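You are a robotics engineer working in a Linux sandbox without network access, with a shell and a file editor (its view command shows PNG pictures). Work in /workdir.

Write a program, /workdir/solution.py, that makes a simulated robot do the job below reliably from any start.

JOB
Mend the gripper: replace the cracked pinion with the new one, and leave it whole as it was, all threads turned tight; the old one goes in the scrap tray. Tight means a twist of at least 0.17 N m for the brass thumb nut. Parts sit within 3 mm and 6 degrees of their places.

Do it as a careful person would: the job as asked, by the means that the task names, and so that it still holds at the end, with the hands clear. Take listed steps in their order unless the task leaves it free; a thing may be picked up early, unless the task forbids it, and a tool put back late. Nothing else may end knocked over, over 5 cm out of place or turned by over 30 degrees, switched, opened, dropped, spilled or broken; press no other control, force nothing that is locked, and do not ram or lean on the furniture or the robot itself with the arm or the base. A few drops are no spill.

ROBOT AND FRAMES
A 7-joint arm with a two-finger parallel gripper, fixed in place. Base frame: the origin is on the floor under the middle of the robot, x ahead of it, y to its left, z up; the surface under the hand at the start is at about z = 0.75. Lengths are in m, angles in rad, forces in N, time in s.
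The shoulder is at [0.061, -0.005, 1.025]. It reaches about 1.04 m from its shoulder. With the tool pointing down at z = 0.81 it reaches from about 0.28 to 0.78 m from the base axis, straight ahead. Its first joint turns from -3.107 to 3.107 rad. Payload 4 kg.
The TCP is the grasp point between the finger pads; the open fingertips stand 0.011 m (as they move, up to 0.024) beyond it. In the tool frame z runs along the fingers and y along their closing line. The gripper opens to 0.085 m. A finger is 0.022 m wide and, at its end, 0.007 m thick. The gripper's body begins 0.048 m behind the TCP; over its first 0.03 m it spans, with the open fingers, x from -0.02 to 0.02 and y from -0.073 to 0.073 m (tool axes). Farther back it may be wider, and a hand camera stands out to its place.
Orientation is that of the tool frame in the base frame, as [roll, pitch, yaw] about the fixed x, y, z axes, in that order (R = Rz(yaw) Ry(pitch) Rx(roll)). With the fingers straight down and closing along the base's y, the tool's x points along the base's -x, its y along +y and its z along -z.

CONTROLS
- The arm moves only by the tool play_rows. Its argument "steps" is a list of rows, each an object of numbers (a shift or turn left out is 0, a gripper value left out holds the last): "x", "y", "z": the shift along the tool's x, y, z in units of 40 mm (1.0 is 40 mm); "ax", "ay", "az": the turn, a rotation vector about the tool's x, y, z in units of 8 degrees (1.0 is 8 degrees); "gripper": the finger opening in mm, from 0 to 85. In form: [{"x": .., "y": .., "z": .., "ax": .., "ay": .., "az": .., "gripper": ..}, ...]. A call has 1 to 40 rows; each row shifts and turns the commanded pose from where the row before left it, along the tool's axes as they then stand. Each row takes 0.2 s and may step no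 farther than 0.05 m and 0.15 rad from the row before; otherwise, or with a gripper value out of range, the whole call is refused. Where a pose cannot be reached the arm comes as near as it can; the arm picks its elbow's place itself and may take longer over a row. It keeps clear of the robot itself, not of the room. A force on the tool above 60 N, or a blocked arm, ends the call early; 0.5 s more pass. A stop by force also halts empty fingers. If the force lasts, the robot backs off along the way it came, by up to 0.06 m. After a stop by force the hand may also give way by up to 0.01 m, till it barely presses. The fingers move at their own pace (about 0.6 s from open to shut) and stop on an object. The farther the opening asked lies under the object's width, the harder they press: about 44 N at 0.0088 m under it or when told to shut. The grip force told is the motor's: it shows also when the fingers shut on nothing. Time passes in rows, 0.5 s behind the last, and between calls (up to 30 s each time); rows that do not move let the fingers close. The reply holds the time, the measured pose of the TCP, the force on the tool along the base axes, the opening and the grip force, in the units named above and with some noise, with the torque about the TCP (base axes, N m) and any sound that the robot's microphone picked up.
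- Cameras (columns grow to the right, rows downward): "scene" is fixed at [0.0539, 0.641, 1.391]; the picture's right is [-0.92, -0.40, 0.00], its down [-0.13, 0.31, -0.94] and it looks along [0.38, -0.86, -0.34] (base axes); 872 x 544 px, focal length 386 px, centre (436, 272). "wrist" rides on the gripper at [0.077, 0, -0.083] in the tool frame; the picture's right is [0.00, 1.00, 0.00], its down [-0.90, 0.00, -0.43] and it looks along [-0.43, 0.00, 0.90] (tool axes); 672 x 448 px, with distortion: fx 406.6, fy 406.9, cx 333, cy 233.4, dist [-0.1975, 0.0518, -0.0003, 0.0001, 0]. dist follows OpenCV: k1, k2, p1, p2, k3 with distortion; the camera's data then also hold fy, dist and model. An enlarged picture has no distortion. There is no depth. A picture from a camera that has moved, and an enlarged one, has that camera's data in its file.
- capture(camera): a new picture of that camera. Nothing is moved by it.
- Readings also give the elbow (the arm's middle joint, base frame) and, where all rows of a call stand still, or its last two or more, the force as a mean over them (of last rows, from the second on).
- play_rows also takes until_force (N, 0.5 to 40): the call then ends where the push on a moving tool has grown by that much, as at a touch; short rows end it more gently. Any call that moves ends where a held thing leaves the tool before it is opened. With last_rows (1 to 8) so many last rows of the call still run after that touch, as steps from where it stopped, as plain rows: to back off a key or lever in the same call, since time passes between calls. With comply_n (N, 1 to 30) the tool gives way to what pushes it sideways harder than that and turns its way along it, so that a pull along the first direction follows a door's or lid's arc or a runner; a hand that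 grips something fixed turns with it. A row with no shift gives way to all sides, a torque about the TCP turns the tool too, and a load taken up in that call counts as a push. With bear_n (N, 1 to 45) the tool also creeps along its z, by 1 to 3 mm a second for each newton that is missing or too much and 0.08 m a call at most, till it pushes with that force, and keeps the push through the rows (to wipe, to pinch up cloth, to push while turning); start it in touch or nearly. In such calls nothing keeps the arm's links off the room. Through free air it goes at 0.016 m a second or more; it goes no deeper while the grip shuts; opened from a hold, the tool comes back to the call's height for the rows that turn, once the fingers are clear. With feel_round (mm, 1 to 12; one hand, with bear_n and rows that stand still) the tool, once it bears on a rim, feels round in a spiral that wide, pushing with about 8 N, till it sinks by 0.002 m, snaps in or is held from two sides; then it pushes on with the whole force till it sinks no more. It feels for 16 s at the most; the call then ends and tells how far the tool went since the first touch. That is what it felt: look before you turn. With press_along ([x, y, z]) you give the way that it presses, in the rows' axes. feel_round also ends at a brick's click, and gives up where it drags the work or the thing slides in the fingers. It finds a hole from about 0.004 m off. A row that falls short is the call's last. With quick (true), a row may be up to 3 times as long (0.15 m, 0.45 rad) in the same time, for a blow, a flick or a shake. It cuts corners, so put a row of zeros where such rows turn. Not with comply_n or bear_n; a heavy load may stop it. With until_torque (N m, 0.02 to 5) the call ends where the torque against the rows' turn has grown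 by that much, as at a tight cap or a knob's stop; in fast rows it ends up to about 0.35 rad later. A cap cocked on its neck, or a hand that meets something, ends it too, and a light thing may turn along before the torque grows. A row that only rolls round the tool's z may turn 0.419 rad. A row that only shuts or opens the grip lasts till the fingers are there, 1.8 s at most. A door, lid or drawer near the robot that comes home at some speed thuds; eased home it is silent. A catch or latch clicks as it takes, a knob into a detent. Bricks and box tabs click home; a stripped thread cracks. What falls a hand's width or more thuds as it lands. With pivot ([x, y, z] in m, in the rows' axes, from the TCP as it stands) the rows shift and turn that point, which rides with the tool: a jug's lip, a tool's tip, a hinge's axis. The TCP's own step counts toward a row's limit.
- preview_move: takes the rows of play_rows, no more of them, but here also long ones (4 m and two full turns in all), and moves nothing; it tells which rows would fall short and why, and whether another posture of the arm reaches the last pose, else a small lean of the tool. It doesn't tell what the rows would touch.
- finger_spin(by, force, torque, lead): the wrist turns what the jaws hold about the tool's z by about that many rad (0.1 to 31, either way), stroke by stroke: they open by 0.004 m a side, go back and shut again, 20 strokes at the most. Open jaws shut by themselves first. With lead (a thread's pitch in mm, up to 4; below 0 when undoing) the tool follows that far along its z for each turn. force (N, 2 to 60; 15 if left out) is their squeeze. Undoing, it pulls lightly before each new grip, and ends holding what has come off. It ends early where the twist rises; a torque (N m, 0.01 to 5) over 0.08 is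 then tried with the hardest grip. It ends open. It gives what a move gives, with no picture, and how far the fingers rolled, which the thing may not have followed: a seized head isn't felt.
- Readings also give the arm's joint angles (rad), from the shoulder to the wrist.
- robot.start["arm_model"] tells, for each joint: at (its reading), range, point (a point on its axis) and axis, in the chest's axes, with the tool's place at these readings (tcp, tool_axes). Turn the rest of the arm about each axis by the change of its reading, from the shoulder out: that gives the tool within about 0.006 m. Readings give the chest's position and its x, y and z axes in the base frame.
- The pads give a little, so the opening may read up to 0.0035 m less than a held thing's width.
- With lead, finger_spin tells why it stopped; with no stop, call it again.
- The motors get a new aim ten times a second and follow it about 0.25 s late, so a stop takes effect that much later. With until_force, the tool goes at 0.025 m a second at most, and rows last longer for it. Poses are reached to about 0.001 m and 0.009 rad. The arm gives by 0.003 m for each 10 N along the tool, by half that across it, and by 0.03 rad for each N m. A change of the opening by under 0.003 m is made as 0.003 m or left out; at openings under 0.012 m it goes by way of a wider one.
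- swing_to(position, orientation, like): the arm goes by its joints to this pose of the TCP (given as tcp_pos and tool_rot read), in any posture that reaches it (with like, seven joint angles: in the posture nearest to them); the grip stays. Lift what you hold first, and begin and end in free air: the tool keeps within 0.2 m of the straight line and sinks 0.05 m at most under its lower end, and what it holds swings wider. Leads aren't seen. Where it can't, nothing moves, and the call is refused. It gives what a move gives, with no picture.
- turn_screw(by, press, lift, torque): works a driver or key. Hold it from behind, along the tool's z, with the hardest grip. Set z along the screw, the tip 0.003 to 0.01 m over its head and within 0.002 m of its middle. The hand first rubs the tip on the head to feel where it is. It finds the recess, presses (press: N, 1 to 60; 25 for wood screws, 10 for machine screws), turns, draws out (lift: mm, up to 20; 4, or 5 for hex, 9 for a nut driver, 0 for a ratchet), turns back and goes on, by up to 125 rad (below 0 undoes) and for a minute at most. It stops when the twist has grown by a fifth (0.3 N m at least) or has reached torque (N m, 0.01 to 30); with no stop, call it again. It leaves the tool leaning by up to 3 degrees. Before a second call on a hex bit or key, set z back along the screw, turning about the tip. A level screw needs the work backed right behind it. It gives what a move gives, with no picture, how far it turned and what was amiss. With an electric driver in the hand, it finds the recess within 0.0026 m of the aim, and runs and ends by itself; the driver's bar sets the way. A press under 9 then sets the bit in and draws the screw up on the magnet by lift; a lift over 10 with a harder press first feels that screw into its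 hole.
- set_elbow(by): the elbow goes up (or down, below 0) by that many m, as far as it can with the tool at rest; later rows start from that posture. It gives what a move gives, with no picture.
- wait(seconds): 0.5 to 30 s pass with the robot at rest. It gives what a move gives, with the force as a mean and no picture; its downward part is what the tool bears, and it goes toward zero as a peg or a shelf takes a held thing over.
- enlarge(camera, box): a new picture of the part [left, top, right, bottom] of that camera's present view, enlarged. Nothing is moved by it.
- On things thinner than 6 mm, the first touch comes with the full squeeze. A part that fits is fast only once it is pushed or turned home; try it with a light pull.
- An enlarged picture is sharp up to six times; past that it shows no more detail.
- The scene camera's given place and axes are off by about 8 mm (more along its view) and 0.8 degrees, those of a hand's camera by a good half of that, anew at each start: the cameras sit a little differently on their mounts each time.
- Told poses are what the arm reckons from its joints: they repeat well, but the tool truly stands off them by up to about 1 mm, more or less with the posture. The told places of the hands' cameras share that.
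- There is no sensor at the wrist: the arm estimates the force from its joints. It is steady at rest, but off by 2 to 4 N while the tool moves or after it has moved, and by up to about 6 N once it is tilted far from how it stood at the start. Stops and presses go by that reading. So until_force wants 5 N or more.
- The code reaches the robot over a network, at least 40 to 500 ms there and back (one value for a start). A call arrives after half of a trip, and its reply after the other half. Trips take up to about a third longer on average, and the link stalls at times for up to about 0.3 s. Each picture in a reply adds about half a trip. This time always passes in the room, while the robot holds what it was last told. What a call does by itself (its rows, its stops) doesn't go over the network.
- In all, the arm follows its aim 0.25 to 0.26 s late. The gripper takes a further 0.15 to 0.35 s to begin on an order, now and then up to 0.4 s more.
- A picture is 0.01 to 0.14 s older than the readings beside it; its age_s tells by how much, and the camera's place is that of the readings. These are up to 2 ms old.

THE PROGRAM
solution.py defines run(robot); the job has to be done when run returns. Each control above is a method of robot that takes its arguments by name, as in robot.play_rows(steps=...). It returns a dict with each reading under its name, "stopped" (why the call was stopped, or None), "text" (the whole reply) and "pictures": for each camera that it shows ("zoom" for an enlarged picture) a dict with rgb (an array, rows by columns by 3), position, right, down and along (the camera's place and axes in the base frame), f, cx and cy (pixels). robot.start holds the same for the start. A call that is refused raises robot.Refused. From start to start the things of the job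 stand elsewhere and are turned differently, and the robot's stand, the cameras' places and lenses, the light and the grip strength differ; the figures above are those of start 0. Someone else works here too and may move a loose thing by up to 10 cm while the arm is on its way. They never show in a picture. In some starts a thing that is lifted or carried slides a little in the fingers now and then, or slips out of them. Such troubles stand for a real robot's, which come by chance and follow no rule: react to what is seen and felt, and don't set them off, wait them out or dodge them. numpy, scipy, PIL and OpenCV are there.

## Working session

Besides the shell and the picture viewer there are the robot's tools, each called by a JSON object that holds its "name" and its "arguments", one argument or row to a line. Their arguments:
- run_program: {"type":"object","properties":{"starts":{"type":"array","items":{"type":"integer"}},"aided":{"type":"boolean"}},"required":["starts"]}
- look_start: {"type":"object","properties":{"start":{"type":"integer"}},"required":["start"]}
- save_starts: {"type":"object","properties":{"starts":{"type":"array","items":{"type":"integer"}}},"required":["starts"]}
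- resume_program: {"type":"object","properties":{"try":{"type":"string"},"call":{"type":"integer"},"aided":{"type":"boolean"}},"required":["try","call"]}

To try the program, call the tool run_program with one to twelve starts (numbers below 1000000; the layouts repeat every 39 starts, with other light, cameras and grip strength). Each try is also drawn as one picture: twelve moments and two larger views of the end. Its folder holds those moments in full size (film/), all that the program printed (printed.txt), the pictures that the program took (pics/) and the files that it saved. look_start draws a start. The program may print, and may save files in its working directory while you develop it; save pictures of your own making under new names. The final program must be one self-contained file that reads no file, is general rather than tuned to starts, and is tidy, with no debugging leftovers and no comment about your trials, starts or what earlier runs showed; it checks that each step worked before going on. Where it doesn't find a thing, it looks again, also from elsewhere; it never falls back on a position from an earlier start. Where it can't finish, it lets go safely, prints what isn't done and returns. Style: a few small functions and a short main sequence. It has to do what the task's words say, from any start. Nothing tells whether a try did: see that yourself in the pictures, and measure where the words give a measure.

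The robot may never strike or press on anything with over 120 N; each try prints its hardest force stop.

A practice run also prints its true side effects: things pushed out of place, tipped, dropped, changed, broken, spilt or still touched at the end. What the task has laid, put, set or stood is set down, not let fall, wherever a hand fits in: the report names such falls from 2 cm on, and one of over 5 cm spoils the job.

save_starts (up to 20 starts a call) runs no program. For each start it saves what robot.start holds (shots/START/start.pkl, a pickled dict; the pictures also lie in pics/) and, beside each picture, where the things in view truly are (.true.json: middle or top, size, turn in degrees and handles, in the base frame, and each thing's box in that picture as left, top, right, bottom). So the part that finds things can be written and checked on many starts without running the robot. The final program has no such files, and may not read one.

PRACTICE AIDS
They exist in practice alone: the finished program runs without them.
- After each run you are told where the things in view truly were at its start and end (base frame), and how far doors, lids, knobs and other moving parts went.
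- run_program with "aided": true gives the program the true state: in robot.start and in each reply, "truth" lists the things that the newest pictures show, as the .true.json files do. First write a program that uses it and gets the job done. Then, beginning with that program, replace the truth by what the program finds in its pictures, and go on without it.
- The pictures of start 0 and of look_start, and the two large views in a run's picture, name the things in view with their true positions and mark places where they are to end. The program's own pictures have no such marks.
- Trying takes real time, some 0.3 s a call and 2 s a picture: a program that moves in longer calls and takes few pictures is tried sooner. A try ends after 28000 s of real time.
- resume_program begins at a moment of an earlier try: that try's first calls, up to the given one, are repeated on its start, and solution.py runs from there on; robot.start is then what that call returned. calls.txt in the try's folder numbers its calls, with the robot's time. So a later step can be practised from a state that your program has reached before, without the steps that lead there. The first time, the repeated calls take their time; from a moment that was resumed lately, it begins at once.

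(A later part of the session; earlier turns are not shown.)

```bash
cd /workdir; awk '/== take_off finger/{c++} c==1' runs/014_start0/log.txt | cut -c1-190; echo ------; awk '/== take_off thumb/{c++} c==1' runs/014_start15/log.txt | cut -c1-260 | grep -v "truth\|enlarge"
```

```text
== take_off finger
50 play 9 t 83.8 [ 343.  -239.6 1043.7] e [-1.1 -1.7  1.5] [-6. -2.  3.] F [ 1.3 -0.4  0.9] op 84.8 0 q [ 0.2 -0.1] 
51 capture pic 23 
== pick finger
52 play 16 t 88.0 [ 514.3 -343.9  941.2] e [ 0.4 -2.   2.5] [-3.  1.  0.] F [0.2 1.1 2.1] op 84.8 0 q [0.2 1.5] 
53 play g41 t 89.4 [ 514.5 -344.3  941.5] e [ 0.6 -2.4  2.8] [-5. -0. -2.] F [-0.6 -0.4  0.6] op 41.2 0 q [0.2 1.5] 
54 enlarge pic 24 [174.0, 147.0, 474.0, 347.0]
   match finger score 0.70 [ 515.1 -341.5  826. ] 44.9 moved [0.4 0.2] span 5 grain 0.25 err [-0.7 -0.4 -0.1] -0.1
55 play 2 t 91.4 [ 514.2 -343.7  932.8] e [-0.1 -2.3  2.5] [-3.  1. -2.] F [0.9 0.7 3.3] op 41.2 0 q [0.2 1.5] 
56 play 2 t 92.4 [ 515.  -341.6  930.6] e [ 0.7 -0.2  0.3] [-5. -0.  7.] F [-0.2  0.2  0.6] op 41.2 0 q [0.2 1.5] 
57 play 2 t 93.4 [ 513.7 -341.8  929.9] e [-0.6 -0.4 -0.4] [ 4.  4. -2.] F [ 1.2 -0.8  2.3] op 41.2 0 q [0.2 1.5] 
58 play 2 t 94.4 [ 514.6 -341.3  930. ] e [ 0.3  0.1 -0.3] [-5.  0. -2.] F [ 1.7 -0.6  1.4] op 41.2 0 q [0.2 1.5] 
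59 play 17 10 t 98.4 [ 514.9 -341.2  853.4] e [0.6 0.2 0.1] [-4.  2. -2.] F [0.  1.1 2.7] op 41.2 0 q [0.2 1.6] 
60 play 2 t 99.4 [ 515.  -341.1  853.9] e [0.7 0.3 0.6] [-5.  0. -2.] F [-0.4  1.2  2.8] op 41.2 0 q [0.2 1.6] 
61 play 2 t 100.4 [ 514.2 -341.   853.3] e [-0.1  0.4  0. ] [-1. -8. -0.] F [ 0.3 -0.3  1. ] op 41.2 0 q [0.2 1.6] 
62 play 2 t 101.4 [ 514.4 -341.1  853.5] e [0.1 0.3 0.2] [3. 3. 0.] F [0.8 0.5 0.4] op 41.2 0 q [0.2 1.6] 
63 play g0 t 102.6 [ 514.5 -341.9  853.4] e [ 0.2 -0.5  0.1] [3. 3. 0.] F [ 0.1 -1.7  1.4] op 26.0 44 q [0.2 1.6] 
64 enlarge pic 25 [90.0, 133.0, 562.0, 448.0]
   match finger score 0.33 [ 515.1 -341.   826. ] 43.6 moved [0.  0.4] span 3 grain 0.28 err [-0.8 -0.1 -0.1] -1.4
65 play 7 t 104.9 [ 514.3 -341.8  875.9] e [ 0.  -0.4  0.6] [3. 3. 0.] F [-0.2  0.2  0. ] op 26.0 44 q [0.2 1.6] ['heard: pop']
== park
66 play 4 t 106.3 [ 514.4 -342.   938. ] e [ 0.1 -0.6  0.1] [3. 3. 0.] F [ 0.5 -0.6  0.7] op 26.0 44 q [0.2 1.5] 
67 play 7 t 108.2 [ 400.7 -286.1  938.7] e [-0.2 -0.5  0.8] [ 5.  3. -5.] F [ 1.1 -1.7  0.4] op 26.0 44 q [0.3 1.6] 
68 play 7 t 110.2 [ 400.7 -286.3  808.1] e [-0.2 -0.7  0.7] [ 4.  4. -5.] F [ 0.4 -0.6  1.3] op 26.0 44 q [0.2 1.7] 
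69 play 6 8 t 112.0 [ 400.1 -286.4  786.5] e [-0.8 -0.8  1.1] [ 5.  5. -6.] F [-0.3 -0.4  2.1] op 26.0 44 q [0.2 1.7] 
70 play 8 7 t 114.6 [ 400.4 -286.2  777.7] e [-0.5 -0.6  4.3] [ 4.  4. -4.] F [ 1.1 -1.   2.2] op 26.0 44 q [0.2 1.7] ["stopped in row 8: the force on the tool changed by as much as was aske
71 play 2 40 t 115.6 [ 400.4 -286.3  777.7] e [ 0.  -0.1  0. ] [ 4.  4. -0.] F [ 1.  -0.8  1.9] op 26.0 44 q [0.2 1.7] 
72 play g41 t 116.8 [ 400.1 -285.8  777.9] e [-0.3  0.4  0.2] [-1.  2.  4.] F [ 0.1 -1.7  1.3] op 41.2 0 q [0.2 1.7] 
73 play 10 t 119.4 [ 400.  -284.7  863.6] e [-0.1  1.1  0.7] [-1.  2.  6.] F [ 0.4 -0.2 -0.1] op 41.2 0 q [0.2 1.6] 
74 enlarge pic 26 [180.0, 150.0, 481.0, 351.0]
      truth gripper finger [ 401. -285.  750.] -133.0 tilt 0
   match finger score 0.62 [ 400.8 -286.1  750. ] 46.7 moved [-0.9 -1.3] span 5 grain 0.25 err [-0.7 -0.9  0.1] -0.3
------
== take_off thumb nut
95 play 3 t 151.5 [584.4 261.7 894.4] e [-0.8 -0.2 -0.7] [-3.  4. -0.] F [ 0.5 -0.3 -2.3] op 41.2 0 q [ 0.2 -1.9] 
96 play 21 t 156.2 [ 561.7  321.4 1041.9] e [-0.8  0.3 -0.2] [-5. -1. -1.] F [ 1.  -1.2 -1.2] op 41.2 0 q [-0.3 -0.1] 
97 capture pic 31 
== pick thumb nut
98 play 21 t 161.3 [704.3 291.4 893.7] e [-0.2  0.4 -1.5] [-2.  3.  5.] F [ 0.1  0.  -0.1] op 41.2 0 q [ 0.2 -2. ] 
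99 play 2 t 162.4 [703.6 291.6 881.5] e [-0.9  0.6 -0.3] [-0.  3.  6.] F [ 1.4 -0.5 -0.2] op 41.2 0 q [ 0.2 -1.9] 
100 play g39 t 163.1 [703.5 291.5 881.2] e [-1.   0.5 -0.6] [-0.  3.  6.] F [ 1.5 -0.6  0.2] op 41.2 0 q [ 0.2 -1.9] 
   match nut score 0.88 [705.3 290.8 824. ] 0.0 moved [-0.  -0.2] span 5 grain 0.09 err [-0.7  0.6  0.2] 0.0
102 play 2 t 164.2 [703.9 291.5 872.8] e [-0.4  0.9 -1. ] [-5. -1.  6.] F [ 1.2 -0.6  0. ] op 41.2 0 q [ 0.2 -2. ] 
103 play 2 t 165.1 [704.2 290.2 874.4] e [-0.1 -0.4  0.6] [ 8.  1. -3.] F [-0.3  0.4 -0.5] op 41.2 0 q [ 0.2 -2. ] 
104 play 2 t 166.1 [704.3 290.7 872.7] e [-0.   0.1 -1.1] [-5. -1. -3.] F [0.9 0.2 0. ] op 41.2 0 q [ 0.2 -2. ] 
105 play 2 t 167.0 [704.3 290.8 874.5] e [-0.   0.2  0.7] [ 1.  6. -3.] F [ 0.5 -0.2 -1.2] op 41.2 0 q [ 0.2 -2. ] 
106 play 6 10 t 168.8 [703.9 289.8 851.2] e [-0.4 -0.8 -0.4] [-2.  1.  6.] F [0.  0.3 0.3] op 41.2 0 q [ 0.2 -2. ] 
107 play 2 t 169.7 [704.1 290.1 851.5] e [-0.2 -0.5 -0.1] [-2. -2.  6.] F [0.3 0.5 0.3] op 41.2 0 q [ 0.2 -2. ] 
108 play 2 t 170.7 [704.9 291.  851.7] e [0.6 0.4 0.1] [ 0. -2. -0.] F [-0.2  0.6 -1.1] op 41.2 0 q [ 0.2 -2. ] 
109 play 2 t 171.6 [704.2 289.9 851.6] e [-0.1 -0.7  0. ] [ 4. -4. -0.] F [-0.3  0.  -0.4] op 41.2 0 q [ 0.2 -1.9] 
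110 play 2 t 172.8 [704.5 290.9 851.1] e [ 0.2  0.3 -0.5] [-5.  2.  0.] F [ 0.5 -1.1 -1.4] op 41.2 0 q [ 0.2 -2. ] 
111 fing -31 30 0.6 -1.0 t 236.4 [704.7 290.5 854.1] e [ 0.4 -0.1  2.5] [   10.    -4. -1576.] F [1.5 0.  0.4] op 36.0 0 q [-0.3  2.6] ['fingers rolled: -14.137', 'strokes: 5']
112 play 2 t 237.3 [704.8 290.6 853.7] e [ 0.4 -0.2  0.4] [ 1. -1.  0.] F [1.4 0.  0.2] op 36.0 0 q [-0.3  2.6] 
113 play 2 t 238.2 [703.8 291.1 852.8] e [-0.6  0.3 -0.5] [-1.  0. -0.] F [-0.1 -0.4  0.1] op 36.0 0 q [-0.3  2.6] 
114 play 2 t 239.2 [704.4 290.7 853.8] e [ 0.  -0.1  0.5] [-1.  0. -0.] F [ 0.3  1.2 -1.9] op 36.0 0 q [-0.3  2.6] 
115 fing -31 30 0.6 -1.0 t 309.8 [704.4 290.3 856. ] e [ 0.  -0.5  2.7] [7. 4. 3.] F [ 0.1  0.9 -0.4] op 36.0 0 q [-0.3  2.7] ['fingers rolled: -12.566', 'strokes: 5']
116 play 2 t 310.7 [704.9 290.4 856.3] e [ 0.5 -0.4  1. ] [ 3. -5. -0.] F [ 0.1  0.7 -0.3] op 36.0 0 q [-0.3  2.6] 
117 play 2 t 311.7 [703.7 291.2 854.3] e [-0.7  0.4 -1. ] [-4.  0. -0.] F [ 0.   0.6 -1.1] op 36.0 0 q [-0.3  2.6] 
118 play 2 t 312.6 [704.8 290.5 855.3] e [ 0.4 -0.3 -0. ] [1. 9. 0.] F [ 0.1  0.3 -0.9] op 36.0 0 q [-0.3  2.7] 
119 play 2 t 313.6 [704.2 290.5 855.3] e [-0.2 -0.3 -0. ] [ 3. -3.  0.] F [ 0.5  0.3 -0.6] op 36.0 0 q [-0.3  2.6] 
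120 fing -31 30 0.6 -1.0 t 384.4 [704.6 290.4 858.1] e [ 0.4 -0.1  2.8] [ 13.   5. -10.] F [ 0.2 -0.1 -0.6] op 36.0 0 q [-0.3  2.6] ['fingers rolled: -12.566', 'strokes: 5']
121 play 2 t 385.3 [704.3 291.1 856.3] e [-0.1  0.3 -0.8] [ 4.  0. -0.] F [-0.4 -0.5 -0.4] op 36.0 0 q [-0.3  2.6] 
122 play 2 t 386.2 [704.5 290.8 858. ] e [ 0.1 -0.   0.9] [-8. -3. -0.] F [-0.2 -0.3 -1.5] op 36.0 0 q [-0.3  2.6] 
123 play 2 t 387.2 [704.2 290.4 856.9] e [-0.2 -0.4 -0.2] [ 4. -2. -1.] F [-1.  -0.8 -1.2] op 36.0 0 q [-0.3  2.6] 
124 play 2 t 388.1 [704.3 290.9 857.2] e [-0.1  0.1  0.1] [-3.  4. -0.] F [-0.7 -1.2 -1. ] op 36.0 0 q [-0.3  2.6] 
125 fing -31 30 0.6 -1.0 t 464.0 [704.3 290.3 858.7] e [-0.1 -0.5  1.6] [   14.    11. -2184.] F [-0.8  0.1 -0.9] op 36.8 0 q [-0.1  0.5] ['fingers rolled: -6.72', 'strokes: 6', 'stopped: it turns too hard, or the strokes slip, at about 0.54 N m']
126 play 2 t 465.0 [704.8 291.4 857.4] e [0.4 0.6 0.3] [-2.  5.  0.] F [-0.6 -1.1 -0.9] op 36.8 0 q [-0.1  0.5] 
127 play 2 t 465.9 [704.3 290.4 856.8] e [-0.1 -0.4 -0.3] [ 1. -8. -0.] F [-0.5 -1.3 -1.6] op 36.8 0 q [-0.1  0.5] 
128 play 2 t 466.9 [704.3 290.7 856.4] e [-0.1 -0.1 -0.7] [-2.  5. -1.] F [-0.1 -0.3 -0.9] op 36.8 0 q [-0.1  0.5] 
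129 fing -31 30 0.6 -1.0 t 503.0 [704.4 289.6 856.8] e [ 0.  -1.2 -0.3] [ -7.  -1. 665.] F [-0.1 -0.6 -0.6] op 36.0 0 q [-0.1  1.2] ['fingers rolled: -3.124', 'strokes: 4', 'stopped: it turns too hard, or the strokes slip, at about 0.53 N m']
130 play 2 t 503.9 [704.  291.1 856.6] e [-0.4  0.3 -0.5] [-2.  5.  0.] F [-0.9 -1.  -0.3] op 36.0 0 q [-0.1  1.2] 
131 play 2 t 504.9 [705.  290.8 857.2] e [ 0.6 -0.   0.1] [ 6. -2. -0.] F [-0.6 -0.9 -0.8] op 36.0 0 q [-0.1  1.2] 
132 play 2 t 505.8 [704.5 290.4 857.5] e [ 0.1 -0.4  0.4] [-6. -5.  0.] F [ 0.4 -1.  -0.9] op 36.0 0 q [-0.1  1.2] 
133 play 2 t 506.8 [703.8 290.9 856.9] e [-0.6  0.1 -0.2] [-2.  3. -0.] F [ 0.  -0.7 -0.2] op 36.0 0 q [-0.1  1.2] 
134 fing -31 30 0.6 -1.0 t 554.6 [703.8 290.3 857.9] e [ 0.  -0.6  1. ] [    5.     3. -1145.] F [ 0.  -0.8 -0.5] op 36.0 0 q [-0.  0.] ['fingers rolled: -4.712', 'strokes: 5', 'stopped: it turns too hard, or the strokes slip, at about 0.53 N m']
135 play 2 t 555.6 [704.3 291.3 856.7] e [-0.1  0.5 -0.4] [-3.  4. -0.] F [ 0.5 -0.7 -0.6] op 36.0 0 q [-0.  0.] 
136 play 2 t 556.5 [704.2 290.  857.7] e [-0.2 -0.8  0.6] [ 5. -2.  0.] F [-0.1  0.3 -1.7] op 36.0 0 q [-0.  0.] 
137 play 2 t 557.6 [704.7 291.2 856.2] e [ 0.3  0.4 -0.9] [ 5.  0. -0.] F [-0.3 -0.1 -1.1] op 36.0 0 q [-0.  0.] 
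138 play 2 t 558.5 [704.4 290.7 858.8] e [ 0.  -0.1  1.7] [-7. -5. -0.] F [-0.6  0.3 -1.8] op 36.0 0 q [0. 0.] 
139 fing -31 30 0.6 -1.0 t 595.9 [704.6 290.3 859.2] e [ 0.2 -0.4  0.4] [ -10.    9. 1064.] F [-1.3  1.3 -0.5] op 36.0 0 q [-0.1  1.1] ['fingers rolled: -3.648', 'strokes: 4', 'stopped: it turns too hard, or the strokes slip, at about 0.53 N m']
140 play 2 t 597.1 [704.1 291.  857.1] e [-0.3  0.2  0. ] [ 2. -2. -0.] F [-0.7 -0.8 -1.5] op 36.0 0 q [-0.1  1.1] 
141 fing -31 30 0.6 -1.0 t 664.9 [704.7 290.6 858. ] e [ 0.3 -0.2  0.9] [ -15.   -7. 1731.] F [-0.1  0.2 -0.5] op 36.0 0 q [-0.3  2.8] ['fingers rolled: -11.17', 'strokes: 5']
142 play 2 t 665.9 [704.6 290.4 856.8] e [ 0.2 -0.4 -0.3] [ 1.  1. -0.] F [ 0.1  0.2 -0.7] op 36.0 0 q [-0.3  2.8] 
143 play 2 t 666.8 [703.8 291.2 857.8] e [-0.6  0.4  0.7] [ 1.  1. -0.] F [ 0.4  0.1 -0.9] op 36.0 0 q [-0.3  2.8] 
144 play 2 t 667.7 [704.8 290.5 856.8] e [ 0.4 -0.3 -0.3] [ 1.  1. -0.] F [-0.4 -0.1 -0.9] op 36.0 0 q [-0.3  2.8] 
145 play 2 t 668.7 [703.6 290.8 856.6] e [-0.8 -0.  -0.5] [ 1.  1. -0.] F [ 0.4 -0.5 -1.3] op 36.0 0 q [-0.3  2.8] 
146 fing -31 30 0.6 -1.0 t 735.5 [704.2 289.3 858. ] e [ 0.6 -1.5  1.4] [   18.     2. -1723.] F [-1.   0.7 -1.1] op 36.0 0 q [-0.1  1.1] ['fingers rolled: -7.138', 'strokes: 5', 'stopped: it turns too hard, or the strokes slip, at about 0.53 N m']
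147 play 2 t 736.5 [703.6 291.  856.9] e [-0.8  0.2 -0.2] [-2. -5.  0.] F [-0.2  0.1 -0.5] op 36.0 0 q [-0.1  1.1] 
148 play 2 t 737.5 [704.8 290.7 857.3] e [ 0.4 -0.1  0.2] [3. 1. 0.] F [0.  0.2 0.2] op 36.0 0 q [-0.1  1.1] 
149 play 2 t 738.5 [704.8 290.7 857.4] e [ 0.4 -0.1  0.3] [3. 1. 0.] F [0.  0.2 0. ] op 36.0 0 q [-0.1  1.1] 
150 play 2 t 739.5 [704.1 290.5 856.4] e [-0.3 -0.3 -0.7] [-10.   1.  -1.] F [-0.9  0.3 -0.3] op 36.0 0 q [-0.1  1.1] 
!! pick Mishap the thumb nut did not come off
!! take_off Mishap the thumb nut did not come off
```

```bash
cd /workdir && for r in 0 15 32; do echo "#### $r"; grep " fing \|truth brass thumb\|!!\|== " runs/014_start$r/log.txt | sed 's/ 30 0.6 -1.0//; s/fingers rolled//; s/stopped: it //; s/F \[[^]]*\]//' | cut -c1-190 | head -64; done; grep -B12 -m1 "held up" runs/014_start15/log.txt | cut -c1-330;  grep -B3 -m1 "held up" runs/014_start32/log.txt | cut -c1-330; grep -B8 -m1 "not gripped" runs/014_start9/log.txt | cut -c1-200;  grep -B14 -m1 "not gripped" runs/014_start0/log.txt | grep "match\|enl"
```

```text
#### 0
      truth brass thumb nut [ 598. -258.  824.] -135.0 tilt 0
      truth brass thumb nut [ 484. -371.  824.] -135.0 tilt 0
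== calibrated True mount [1.01, -1.58, -7.62, 0.47, 3.9, 4.67] centre [541.64, -314.84, 750.0] yaw 44.90 bias [-0.7  0.4 -0. ]
== take_off finger
== pick finger
== park
== take_off finger
== pick finger
== park
== take_off thumb nut
== pick thumb nut
111 fing -31 t 243.0 [ 597.4 -258.5  853.1] e [ 0.3 -0.2  1.9] [    9.     2. -1224.]  op 36.1 0 q [-0.7  2.8] [': -14.486', 'strokes: 5']
116 fing -31 t 317.6 [ 597.5 -258.1  855.8] e [-0.1 -0.2  2.7] [-8.  7. -8.]  op 36.1 0 q [-0.6  2.8] [': -12.566', 'strokes: 5']
121 fing -31 t 392.4 [ 597.2 -258.4  856.8] e [0.6 0.1 2. ] [17. -2. -1.]  op 36.1 0 q [-0.6  2.8] [': -12.566', 'strokes: 5']
123 fing -31 t 412.5 [ 597.  -258.5  862.7] e [-0.2 -0.1  5.7] [ 1. -1.  1.]  op 24.4 43 q [-0.6  2.8] [': -3.142', 'strokes: 2', 'has come off its thread and is still held']
== park
      truth brass thumb nut [ 601. -134.  750.] -135.0 tilt 0
== take_off thumb nut
== pick thumb nut
149 fing -31 t 518.4 [ 483.8 -371.2  853.3] e [-0.3  0.1  1.8] [   -0.    -2. -1404.]  op 36.1 0 q [-0.6  2.9] [': -14.312', 'strokes: 5']
151 fing -31 t 589.4 [ 484.1 -370.9  856.1] e [-0.   0.5  2.7] [-1. 10. -6.]  op 36.1 0 q [-0.6  2.9] [': -12.566', 'strokes: 5']
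153 fing -31 t 661.5 [ 483.7 -371.2  857.5] e [-0.4  0.2  2.1] [  2.   1. 174.]  op 36.1 0 q [-0.8  3. ] [': -12.741', 'strokes: 5']
158 fing -31 t 684.3 [ 484.4 -371.3  862. ] e [ 0.2 -0.3  4.8] [  -3.   -3. -171.]  op 24.4 44 q [-0.7  2.8] [': -2.967', 'strokes: 2', 'has come off its thread and is still held']
== park
      truth brass thumb nut [ 461. -515.  750.] -136.0 tilt 0
== take_off cover
== pick cover
== park
== take_off bush
== pick bush
== park
== scrap cracked pinion
== pick cracked pinion
!! pick Mishap the cracked pinion was not gripped
!! scrap Mishap the cracked pinion was not gripped
== scrap cracked pinion
== pick cracked pinion
!! pick Mishap the cracked pinion was not gripped
!! scrap Mishap the cracked pinion was not gripped
== scrap cracked pinion
== pick cracked pinion
!! pick Mishap the cracked pinion was not gripped
!! scrap Mishap the cracked pinion was not gripped
== scrap cracked pinion
== pick cracked pinion
!! pick Mishap the cracked pinion was not gripped
!! scrap Mishap the cracked pinion was not gripped
== scrap cracked pinion
== pick cracked pinion
!! pick Mishap the cracked pinion was not gripped
!! scrap Mishap the cracked pinion was not gripped
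== scrap cracked pinion
== pick cracked pinion
!! pick Mishap the cracked pinion was not gripped
!! scrap Mishap the cracked pinion was not gripped
#### 15
      truth brass thumb nut [705. 290. 824.] -90.0 tilt 0
      truth brass thumb nut [705. 130. 824.] -90.0 tilt 0
== calibrated True mount [-0.02, 1.96, -5.77, 4.58, -4.44, -2.76] centre [705.36, 211.0, 750.0] yaw 90.02 bias [-0.9 -0.3 -0.1]
== take_off finger
== pick finger
== park
== take_off finger
== pick finger
== park
== take_off thumb nut
== pick thumb nut
111 fing -31 t 236.4 [704.7 290.5 854.1] e [ 0.4 -0.1  2.5] [   10.    -4. -1576.]  op 36.0 0 q [-0.3  2.6] [': -14.137', 'strokes: 5']
115 fing -31 t 309.8 [704.4 290.3 856. ] e [ 0.  -0.5  2.7] [7. 4. 3.]  op 36.0 0 q [-0.3  2.7] [': -12.566', 'strokes: 5']
120 fing -31 t 384.4 [704.6 290.4 858.1] e [ 0.4 -0.1  2.8] [ 13.   5. -10.]  op 36.0 0 q [-0.3  2.6] [': -12.566', 'strokes: 5']
125 fing -31 t 464.0 [704.3 290.3 858.7] e [-0.1 -0.5  1.6] [   14.    11. -2184.]  op 36.8 0 q [-0.1  0.5] [': -6.72', 'strokes: 6', 'turns too hard, or the strokes slip, at about 0.54 N m'
129 fing -31 t 503.0 [704.4 289.6 856.8] e [ 0.  -1.2 -0.3] [ -7.  -1. 665.]  op 36.0 0 q [-0.1  1.2] [': -3.124', 'strokes: 4', 'turns too hard, or the strokes slip, at about 0.53 N m']
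134 fing -31 t 554.6 [703.8 290.3 857.9] e [ 0.  -0.6  1. ] [    5.     3. -1145.]  op 36.0 0 q [-0.  0.] [': -4.712', 'strokes: 5', 'turns too hard, or the strokes slip, at about 0.53 N m']
139 fing -31 t 595.9 [704.6 290.3 859.2] e [ 0.2 -0.4  0.4] [ -10.    9. 1064.]  op 36.0 0 q [-0.1  1.1] [': -3.648', 'strokes: 4', 'turns too hard, or the strokes slip, at about 0.53 N m']
141 fing -31 t 664.9 [704.7 290.6 858. ] e [ 0.3 -0.2  0.9] [ -15.   -7. 1731.]  op 36.0 0 q [-0.3  2.8] [': -11.17', 'strokes: 5']
146 fing -31 t 735.5 [704.2 289.3 858. ] e [ 0.6 -1.5  1.4] [   18.     2. -1723.]  op 36.0 0 q [-0.1  1.1] [': -7.138', 'strokes: 5', 'turns too hard, or the strokes slip, at about 0.53 N m
!! pick Mishap the thumb nut did not come off
!! take_off Mishap the thumb nut did not come off
== take_off thumb nut
      truth brass thumb nut [705. 290. 830.] 1.0 tilt 0
== pick thumb nut
164 fing -31 t 792.4 [704.5 290.8 851.5] e [ 0.2 -4.2  0.3] [ -14.   -5. 2130.]  op 35.6 0 q [0.1 0.1] [': -4.712', 'strokes: 4', 'turns too hard, or the strokes slip, at about 0.52 N m']
166 fing -31 t 825.9 [704.3 290.4 850.8] e [-0.1 -0.4 -0.6] [  0.  -3. 450.]  op 35.6 0 q [-0.   0.6] [': -2.88', 'strokes: 4', 'turns too hard, or the strokes slip, at about 0.51 N m']
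171 fing -31 t 888.5 [704.4 290.9 853.2] e [0.3 0.5 1.6] [   8.   -6. 1669.]  op 36.0 0 q [-0.2  2.2] [': -7.662', 'strokes: 5', 'turns too hard, or the strokes slip, at about 0.51 N m']
173 fing -31 t 969.6 [706.  290.8 854.4] e [ 1.6 -0.   1.3] [ -0.  -1. 476.]  op 36.0 0 q [-0.3  2.7] [': -13.09', 'strokes: 5']
177 fing -31 t 991.7 [704.5 290.7 859.7] e [ 0.1 -0.1  4.5] [-0.  4. -3.]  op 24.4 43 q [-0.3  2.7] [': -3.142', 'strokes: 2', 'has come off its thread and is still held']
== park
      truth brass thumb nut [625. 360. 750.] 93.0 tilt 0
== take_off thumb nut
== pick thumb nut
205 fing -31 t 1098.6 [704.4 130.7 853.9] e [-0.1  0.   2.5] [   10.    -1. -1571.]  op 36.0 0 q [-0.6  2.7] [': -14.137', 'strokes: 5']
210 fing -31 t 1172.4 [704.4 130.5 856.8] e [-0.5  0.2  2.3] [ 4.  9. -6.]  op 36.0 0 q [-0.6  2.7] [': -12.566', 'strokes: 5']
212 fing -31 t 1244.3 [705.1 130.6 857.4] e [ 0.1 -0.2  1.8] [-7. -5. -2.]  op 36.0 0 q [-0.5  2.7] [': -12.566', 'strokes: 5']
214 fing -31 t 1287.4 [704.9 130.6 858.7] e [-0.1 -0.2  1.3] [   -5.     7. -2576.]  op 36.0 0 q [-0.1  0.3] [': -3.142', 'strokes: 4', 'turns too hard, or the strokes slip, at about 0.54 N 
219 fing -31 t 1373.4 [704.4 130.8 859.8] e [-0.4 -1.1  1.7] [  -5.    1. -106.]  op 37.2 0 q [-0.   0.2] [': -8.901', 'strokes: 7', 'turns too hard, or the strokes slip, at about 0.53 N m']
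222 fing -31 t 1411.9 [704.8 130.6 857.9] e [-0.2 -0.2  0.5] [   1.    1. 1071.]  op 36.0 0 q [-0.2  1.2] [': -3.648', 'strokes: 4', 'turns too hard, or the strokes slip, at about 0.52 N m']
224 fing -31 t 1480.8 [704.8 130.7 858.4] e [-0.2 -0.1  1. ] [   3.   -3. 1728.]  op 36.0 0 q [-0.6  2.8] [': -11.17', 'strokes: 5']
226 fing -31 t 1529.4 [704.8 130.8 857.8] e [-0.2 -0.   0.4] [    3.    -6. -1714.]  op 36.0 0 q [-0.2  1.2] [': -3.997', 'strokes: 4', 'turns too hard, or the strokes slip, at about 0.53 N 
!! pick Mishap the thumb nut did not come off
!! take_off Mishap the thumb nut did not come off
== take_off thumb nut
      truth brass thumb nut [705. 130. 830.] -179.0 tilt 0
== pick thumb nut
243 fing -31 t 1587.0 [704.6 130.8 851.3] e [ 0.2 -4.1 -0.1] [   1.   12. 2663.]  op 35.6 0 q [-0.2  0.8] [': -5.114', 'strokes: 4', 'turns too hard, or the strokes slip, at about 0.52 N m']
248 fing -31 t 1659.3 [704.1 130.5 852.9] e [-0.4 -0.2  1.3] [ -10.    0. -633.]  op 35.6 0 q [-0.   0.2] [': -8.378', 'strokes: 6', 'turns too hard, or the strokes slip, at about 0.52 N m']
251 fing -31 t 1718.3 [704.8 130.4 854. ] e [ 0.1 -0.6  1. ] [   7.   -7. 1075.]  op 35.6 0 q [-0.3  1.2] [': -6.789', 'strokes: 5', 'turns too hard, or the strokes slip, at about 0.51 N m']
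256 fing -31 t 1744.4 [703.7 130.8 860.5] e [-1.1 -0.6  5.9] [   2.   -5. 1747.]  op 24.0 44 q [-0.6  2.8] [': -4.887', 'strokes: 3', 'has come off its thread and is still held']
== park
      truth brass thumb nut [626.  60. 750.] 125.0 tilt 0
== take_off cover
== pick cover
== park
== take_off bush
== pick bush
== park
== scrap cracked pinion
== pick cracked pinion
!! pick Mishap the cracked pinion was not gripped
!! scrap Mishap the cracked pinion was not gripped
== scrap cracked pinion
#### 32
      truth brass thumb nut [705. 190. 824.] -90.0 tilt 0
      truth brass thumb nut [705.  30. 824.] -90.0 tilt 0
== calibrated True mount [-1.07, 1.14, -4.1, 2.14, -11.11, 5.68] centre [706.02, 108.87, 750.0] yaw 89.96 bias [-0.4  0.4 -0.1]
== take_off finger
== pick finger
== park
== take_off finger
== pick finger
== park
== take_off thumb nut
== pick thumb nut
116 fing -31 t 258.4 [705.5 189.7 852.8] e [0.1 0.2 1.6] [  -10.     8. -1402.]  op 36.0 0 q [-0.6  2.8] [': -14.312', 'strokes: 5']
118 fing -31 t 330.5 [705.4 189.9 855.9] e [-0.3  0.4  2.4] [-8. -3. -3.]  op 36.0 0 q [-0.5  2.8] [': -12.566', 'strokes: 5']
121 fing -31 t 404.1 [705.  189.8 857.1] e [-0.7  0.3  1.6] [-11.   0.   2.]  op 36.0 0 q [-0.5  2.8] [': -12.566', 'strokes: 5']
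126 fing -31 t 467.0 [705.  189.7 858.8] e [0.1 0.6 1. ] [  -2.   -6. -590.]  op 36.0 0 q [-0.4  2.3] [': -5.411', 'strokes: 6', 'turns too hard, or the strokes slip, at about 0.50 N m']
130 fing -31 t 532.1 [705.9 189.5 857.9] e [0.2 0.  0.7] [  6.   1. 487.]  op 36.0 0 q [-0.5  2.8] [': -9.948', 'strokes: 4']
132 fing -31 t 614.8 [705.4 189.4 858.7] e [-0.3 -0.1  1.5] [  -0.   -7. -262.]  op 36.8 0 q [-0.5  2.5] [': -9.18', 'strokes: 6']
137 fing -31 t 681.2 [705.6 189.5 857.8] e [-0.1  0.   0.6] [  2.   2. 325.]  op 36.0 0 q [-0.5  2.8] [': -9.774', 'strokes: 4']
!! pick Mishap the thumb nut did not come off
!! take_off Mishap the thumb nut did not come off
== take_off thumb nut
      truth brass thumb nut [705. 190. 830.] 8.0 tilt 0
== pick thumb nut
151 fing -31 t 761.6 [705.7 190.  853.4] e [-0.2 -3.3  1.9] [  10.   -5. 2721.]  op 36.0 0 q [-0.2  0.8] [': -8.447', 'strokes: 5', 'turns too hard, or the strokes slip, at about 0.46 N m']
156 fing -31 t 799.3 [704.9 188.7 853.3] e [-0.8 -1.4  0.3] [ -4.  -2. -76.]  op 35.6 0 q [-0.1  0.7] [': -2.356', 'strokes: 4', 'turns too hard, or the strokes slip, at about 0.49 N m']
158 fing -31 t 840.9 [705.9 189.1 859. ] e [ 0.4 -0.3  5.2] [  -1.   -8. 2084.]  op 23.6 45 q [-0.5  2.7] [': -5.236', 'strokes: 5', 'has come off its thread and is still held']
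== park
      truth brass thumb nut [625. 259. 750.] 132.0 tilt 0
== take_off thumb nut
== pick thumb nut
182 fing -31 t 946.4 [705.3  29.5 853.1] e [0.1 0.2 1.6] [    9.    -7. -1583.]  op 36.0 0 q [-0.6  2.8] [': -14.137', 'strokes: 5']
186 fing -31 t 1020.0 [705.1  29.5 857.4] e [-0.2 -0.   3.6] [-1.  3. -1.]  op 36.0 0 q [-0.6  2.8] [': -12.566', 'strokes: 5']
188 fing -31 t 1091.6 [705.3  29.8 858.8] e [-0.   0.3  3. ] [-9.  2. -2.]  op 36.0 0 q [-0.6  2.8] [': -12.566', 'strokes: 5']
193 fing -31 t 1174.5 [705.1  29.4 859.1] e [-0.8 -0.7  1.6] [  2.   1. -30.]  op 36.0 0 q [-0.6  2.8] [': -12.566', 'strokes: 5']
195 fing -31 t 1219.4 [705.4  29.9 858.1] e [0.1 0.4 0.5] [   -8.   -11. -2173.]  op 36.8 0 q [-0.1  0.8] [': -3.403', 'strokes: 4', 'turns too hard, or the strokes slip, at about 0.50 N m']
197 fing -31 t 1277.7 [705.2  29.6 858.8] e [-0.1  0.1  1.2] [   0.   -1. 2075.]  op 36.0 0 q [-0.6  2.7] [': -7.679', 'strokes: 5', 'turns too hard, or the strokes slip, at about 0.51 N m']
199 fing -31 t 1326.3 [704.9  29.7 858.6] e [-0.4  0.2  1. ] [  -3.   -7. -996.]  op 36.0 0 q [-0.4  1.8] [': -4.608', 'strokes: 4', 'turns too hard, or the strokes slip, at about 0.47 N m']
202 fing -31 t 1393.3 [704.9  29.6 859.5] e [-0.4  0.1  1.9] [  -2.   -1. 1009.]  op 36.8 0 q [-0.6  2.7] [': -10.472', 'strokes: 4']
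!! pick Mishap the thumb nut did not come off
!! take_off Mishap the thumb nut did not come off
== take_off thumb nut
      truth brass thumb nut [705.  30. 830.] -1.0 tilt 0
== pick thumb nut
223 fing -31 t 1451.2 [691.9   5.7 852.3] e [-13.9 -28.2   0.5] [  10.   16. 1986.]  op 0.0 35 q [-0.2  0.3] [': -3.019', 'strokes: 2', 'stopped: the grip shut on nothing']
!! pick Mishap the arm was held up
!! take_off Mishap the arm was held up
== take_off thumb nut
!! take_off Mishap the arm was held up
== take_off thumb nut
      truth brass thumb nut [724.  50. 824.] -156.0 tilt 90
== pick thumb nut
!! pick Stuck the thumb nut was not found
!! take_off Stuck the thumb nut was not found
== scrap cracked pinion
390 play 3 t 1954.3 [703.7 210.2 894.7] e [-0.7  0.1 -0.1] [ 4. -0. -4.] F [ 0.1  0.8 -3.3] op 31.6 0 q [ 1.1 -1.6] 
391 play 18 t 1958.9 [ 461.5   77.6 1042.2] e [-0.7  0.8  0.4] [ 3. -0. -3.] F [ 1.9  0.7 -2.5] op 31.6 0 q [2.1 0.3] 
392 capture pic 68 
393 play g85 t 1960.4 [ 461.6   77.4 1042.3] e [-0.6  0.6  0.5] [ 3.  2. -3.] F [ 1.5  0.6 -2.5] op 85.2 0 q [2.1 0.3] 
394 play 15 t 1963.9 [ 711.8 -151.8 1040.9] e [-1.3  0.1 -1.1] [ 6. -0. -1.] F [ 1.  -0.2 -1.8] op 85.2 0 q [ 2.4 -0.3] 
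395 capture pic 69 
   match tray score 0.81 [ 746.7 -160.4  750. ] 84.6 moved [-0.1 -1.1] span 200 grain 0.99 err [1.3 0.7 0.3] -0.4
396 enlarge pic 70 [215.0, 151.0, 455.0, 311.0]
   match tray score 0.76 [ 747.2 -159.9  750. ] 85.4 moved [0.5 0.6] span 5 grain 0.36 err [2.2 1.6 0.2] 0.4
== pick cracked pinion
397 play 17 t 1969.9 [705.8 145.7 920.5] e [  0.4 -65.1  25.3] [-73.  -7. 224.] F [ 0.1  0.9 -1.9] op 85.2 0 q [ 1.7 -2. ] ['out of reach, approached as far as the arm can: row 15 (row 15: joint 1 at its end (1 is at the shoulder); short by 0.021 m and 0.07 rad)']
!! pick Mishap the arm was held up
222 play 2 t 1423.6 [705.8  33.9 851.8] e [0.3 0.3 0.3] [ 2. -6. -0.] F [ 0.4  0.  -0.8] op 40.0 0 q [ 0.2 -1.5] 
223 fing -31 30 0.6 -1.0 t 1451.2 [691.9   5.7 852.3] e [-13.9 -28.2   0.5] [  10.   16. 1986.] F [-0.1 -0.8 -0.2] op 0.0 35 q [-0.2  0.3] ['fingers rolled: -3.019', 'strokes: 2', 'stopped: the grip shut on nothing']
224 play 4 t 1452.7 [695.1   8.8 853.7] e [-10.1 -20.9   1.4] [-19.  24.  -9.] F [-24.1 -23.2   8.3] op 0.0 34 q [-0.2  0.3] 
!! pick Mishap the arm was held up
53 play 2 t 100.2 [ 620.6 -376.2  852.5] e [-0.2  0.6 -0.7] [7. 1. 5.] F [0.  1.5 1.4] op 41.2 0 q [-0.1  1.4] 
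54 play 2 t 101.4 [ 620.9 -377.3  853.5] e [ 0.1 -0.5  0.3] [-1. -1.  1.] F [ 0.5 -1.2  0.8] op 41.2 0 q [-0.1  1.4] 
55 play 2 t 102.5 [ 621.  -376.2  853.4] e [0.2 0.6 0.2] [-1. -1.  0.] F [ 0.5 -1.2  1.4] op 41.2 0 q [-0.1  1.4] 
56 play 2 t 103.7 [ 620.8 -377.2  853.5] e [-0.  -0.4  0.3] [-1. -1.  0.] F [ 0.  -0.7  0.8] op 41.2 0 q [-0.1  1.4] 
57 play g0 t 105.1 [ 620.8 -377.2  853.3] e [ 0.   0.  -0.2] [0. 0. 0.] F [-0.2 -0.7  1.1] op 26.0 40 q [-0.1  1.4] 
58 enlarge pic 23 [89.0, 91.0, 624.0, 448.0]
   match finger score -0.07 [ 622.5 -377.5  826. ] 47.2 moved [ 1.9 -1. ] span 3 grain 0.29 err [ 1.7 -2.   0. ] 2.2
59 play g41 t 107.1 [ 620.8 -377.2  853.4] e [ 0.   0.  -0.1] [0. 0. 0.] F [-0.2 -0.6  1.1] op 41.2 0 q [-0.1  1.4] 
!! pick Mishap the finger was not gripped
230 enlarge pic 48 [238.0, 196.0, 420.0, 318.0]
   match cracked score 0.28 [ 541.2 -314.9  809. ] 44.9 moved [-0.5 -0.1] span 5 grain 0.12 err [-0.6 -0.1 -0.2] -0.1
236 enlarge pic 49 [227.0, 244.0, 431.0, 380.0]
   match cracked score -0.01 [ 541.3 -315.3  809. ] 44.3 moved [ 0.1 -0.4] span 3 grain 0.12 err [-0.6 -0.5  0. ] -0.7
```

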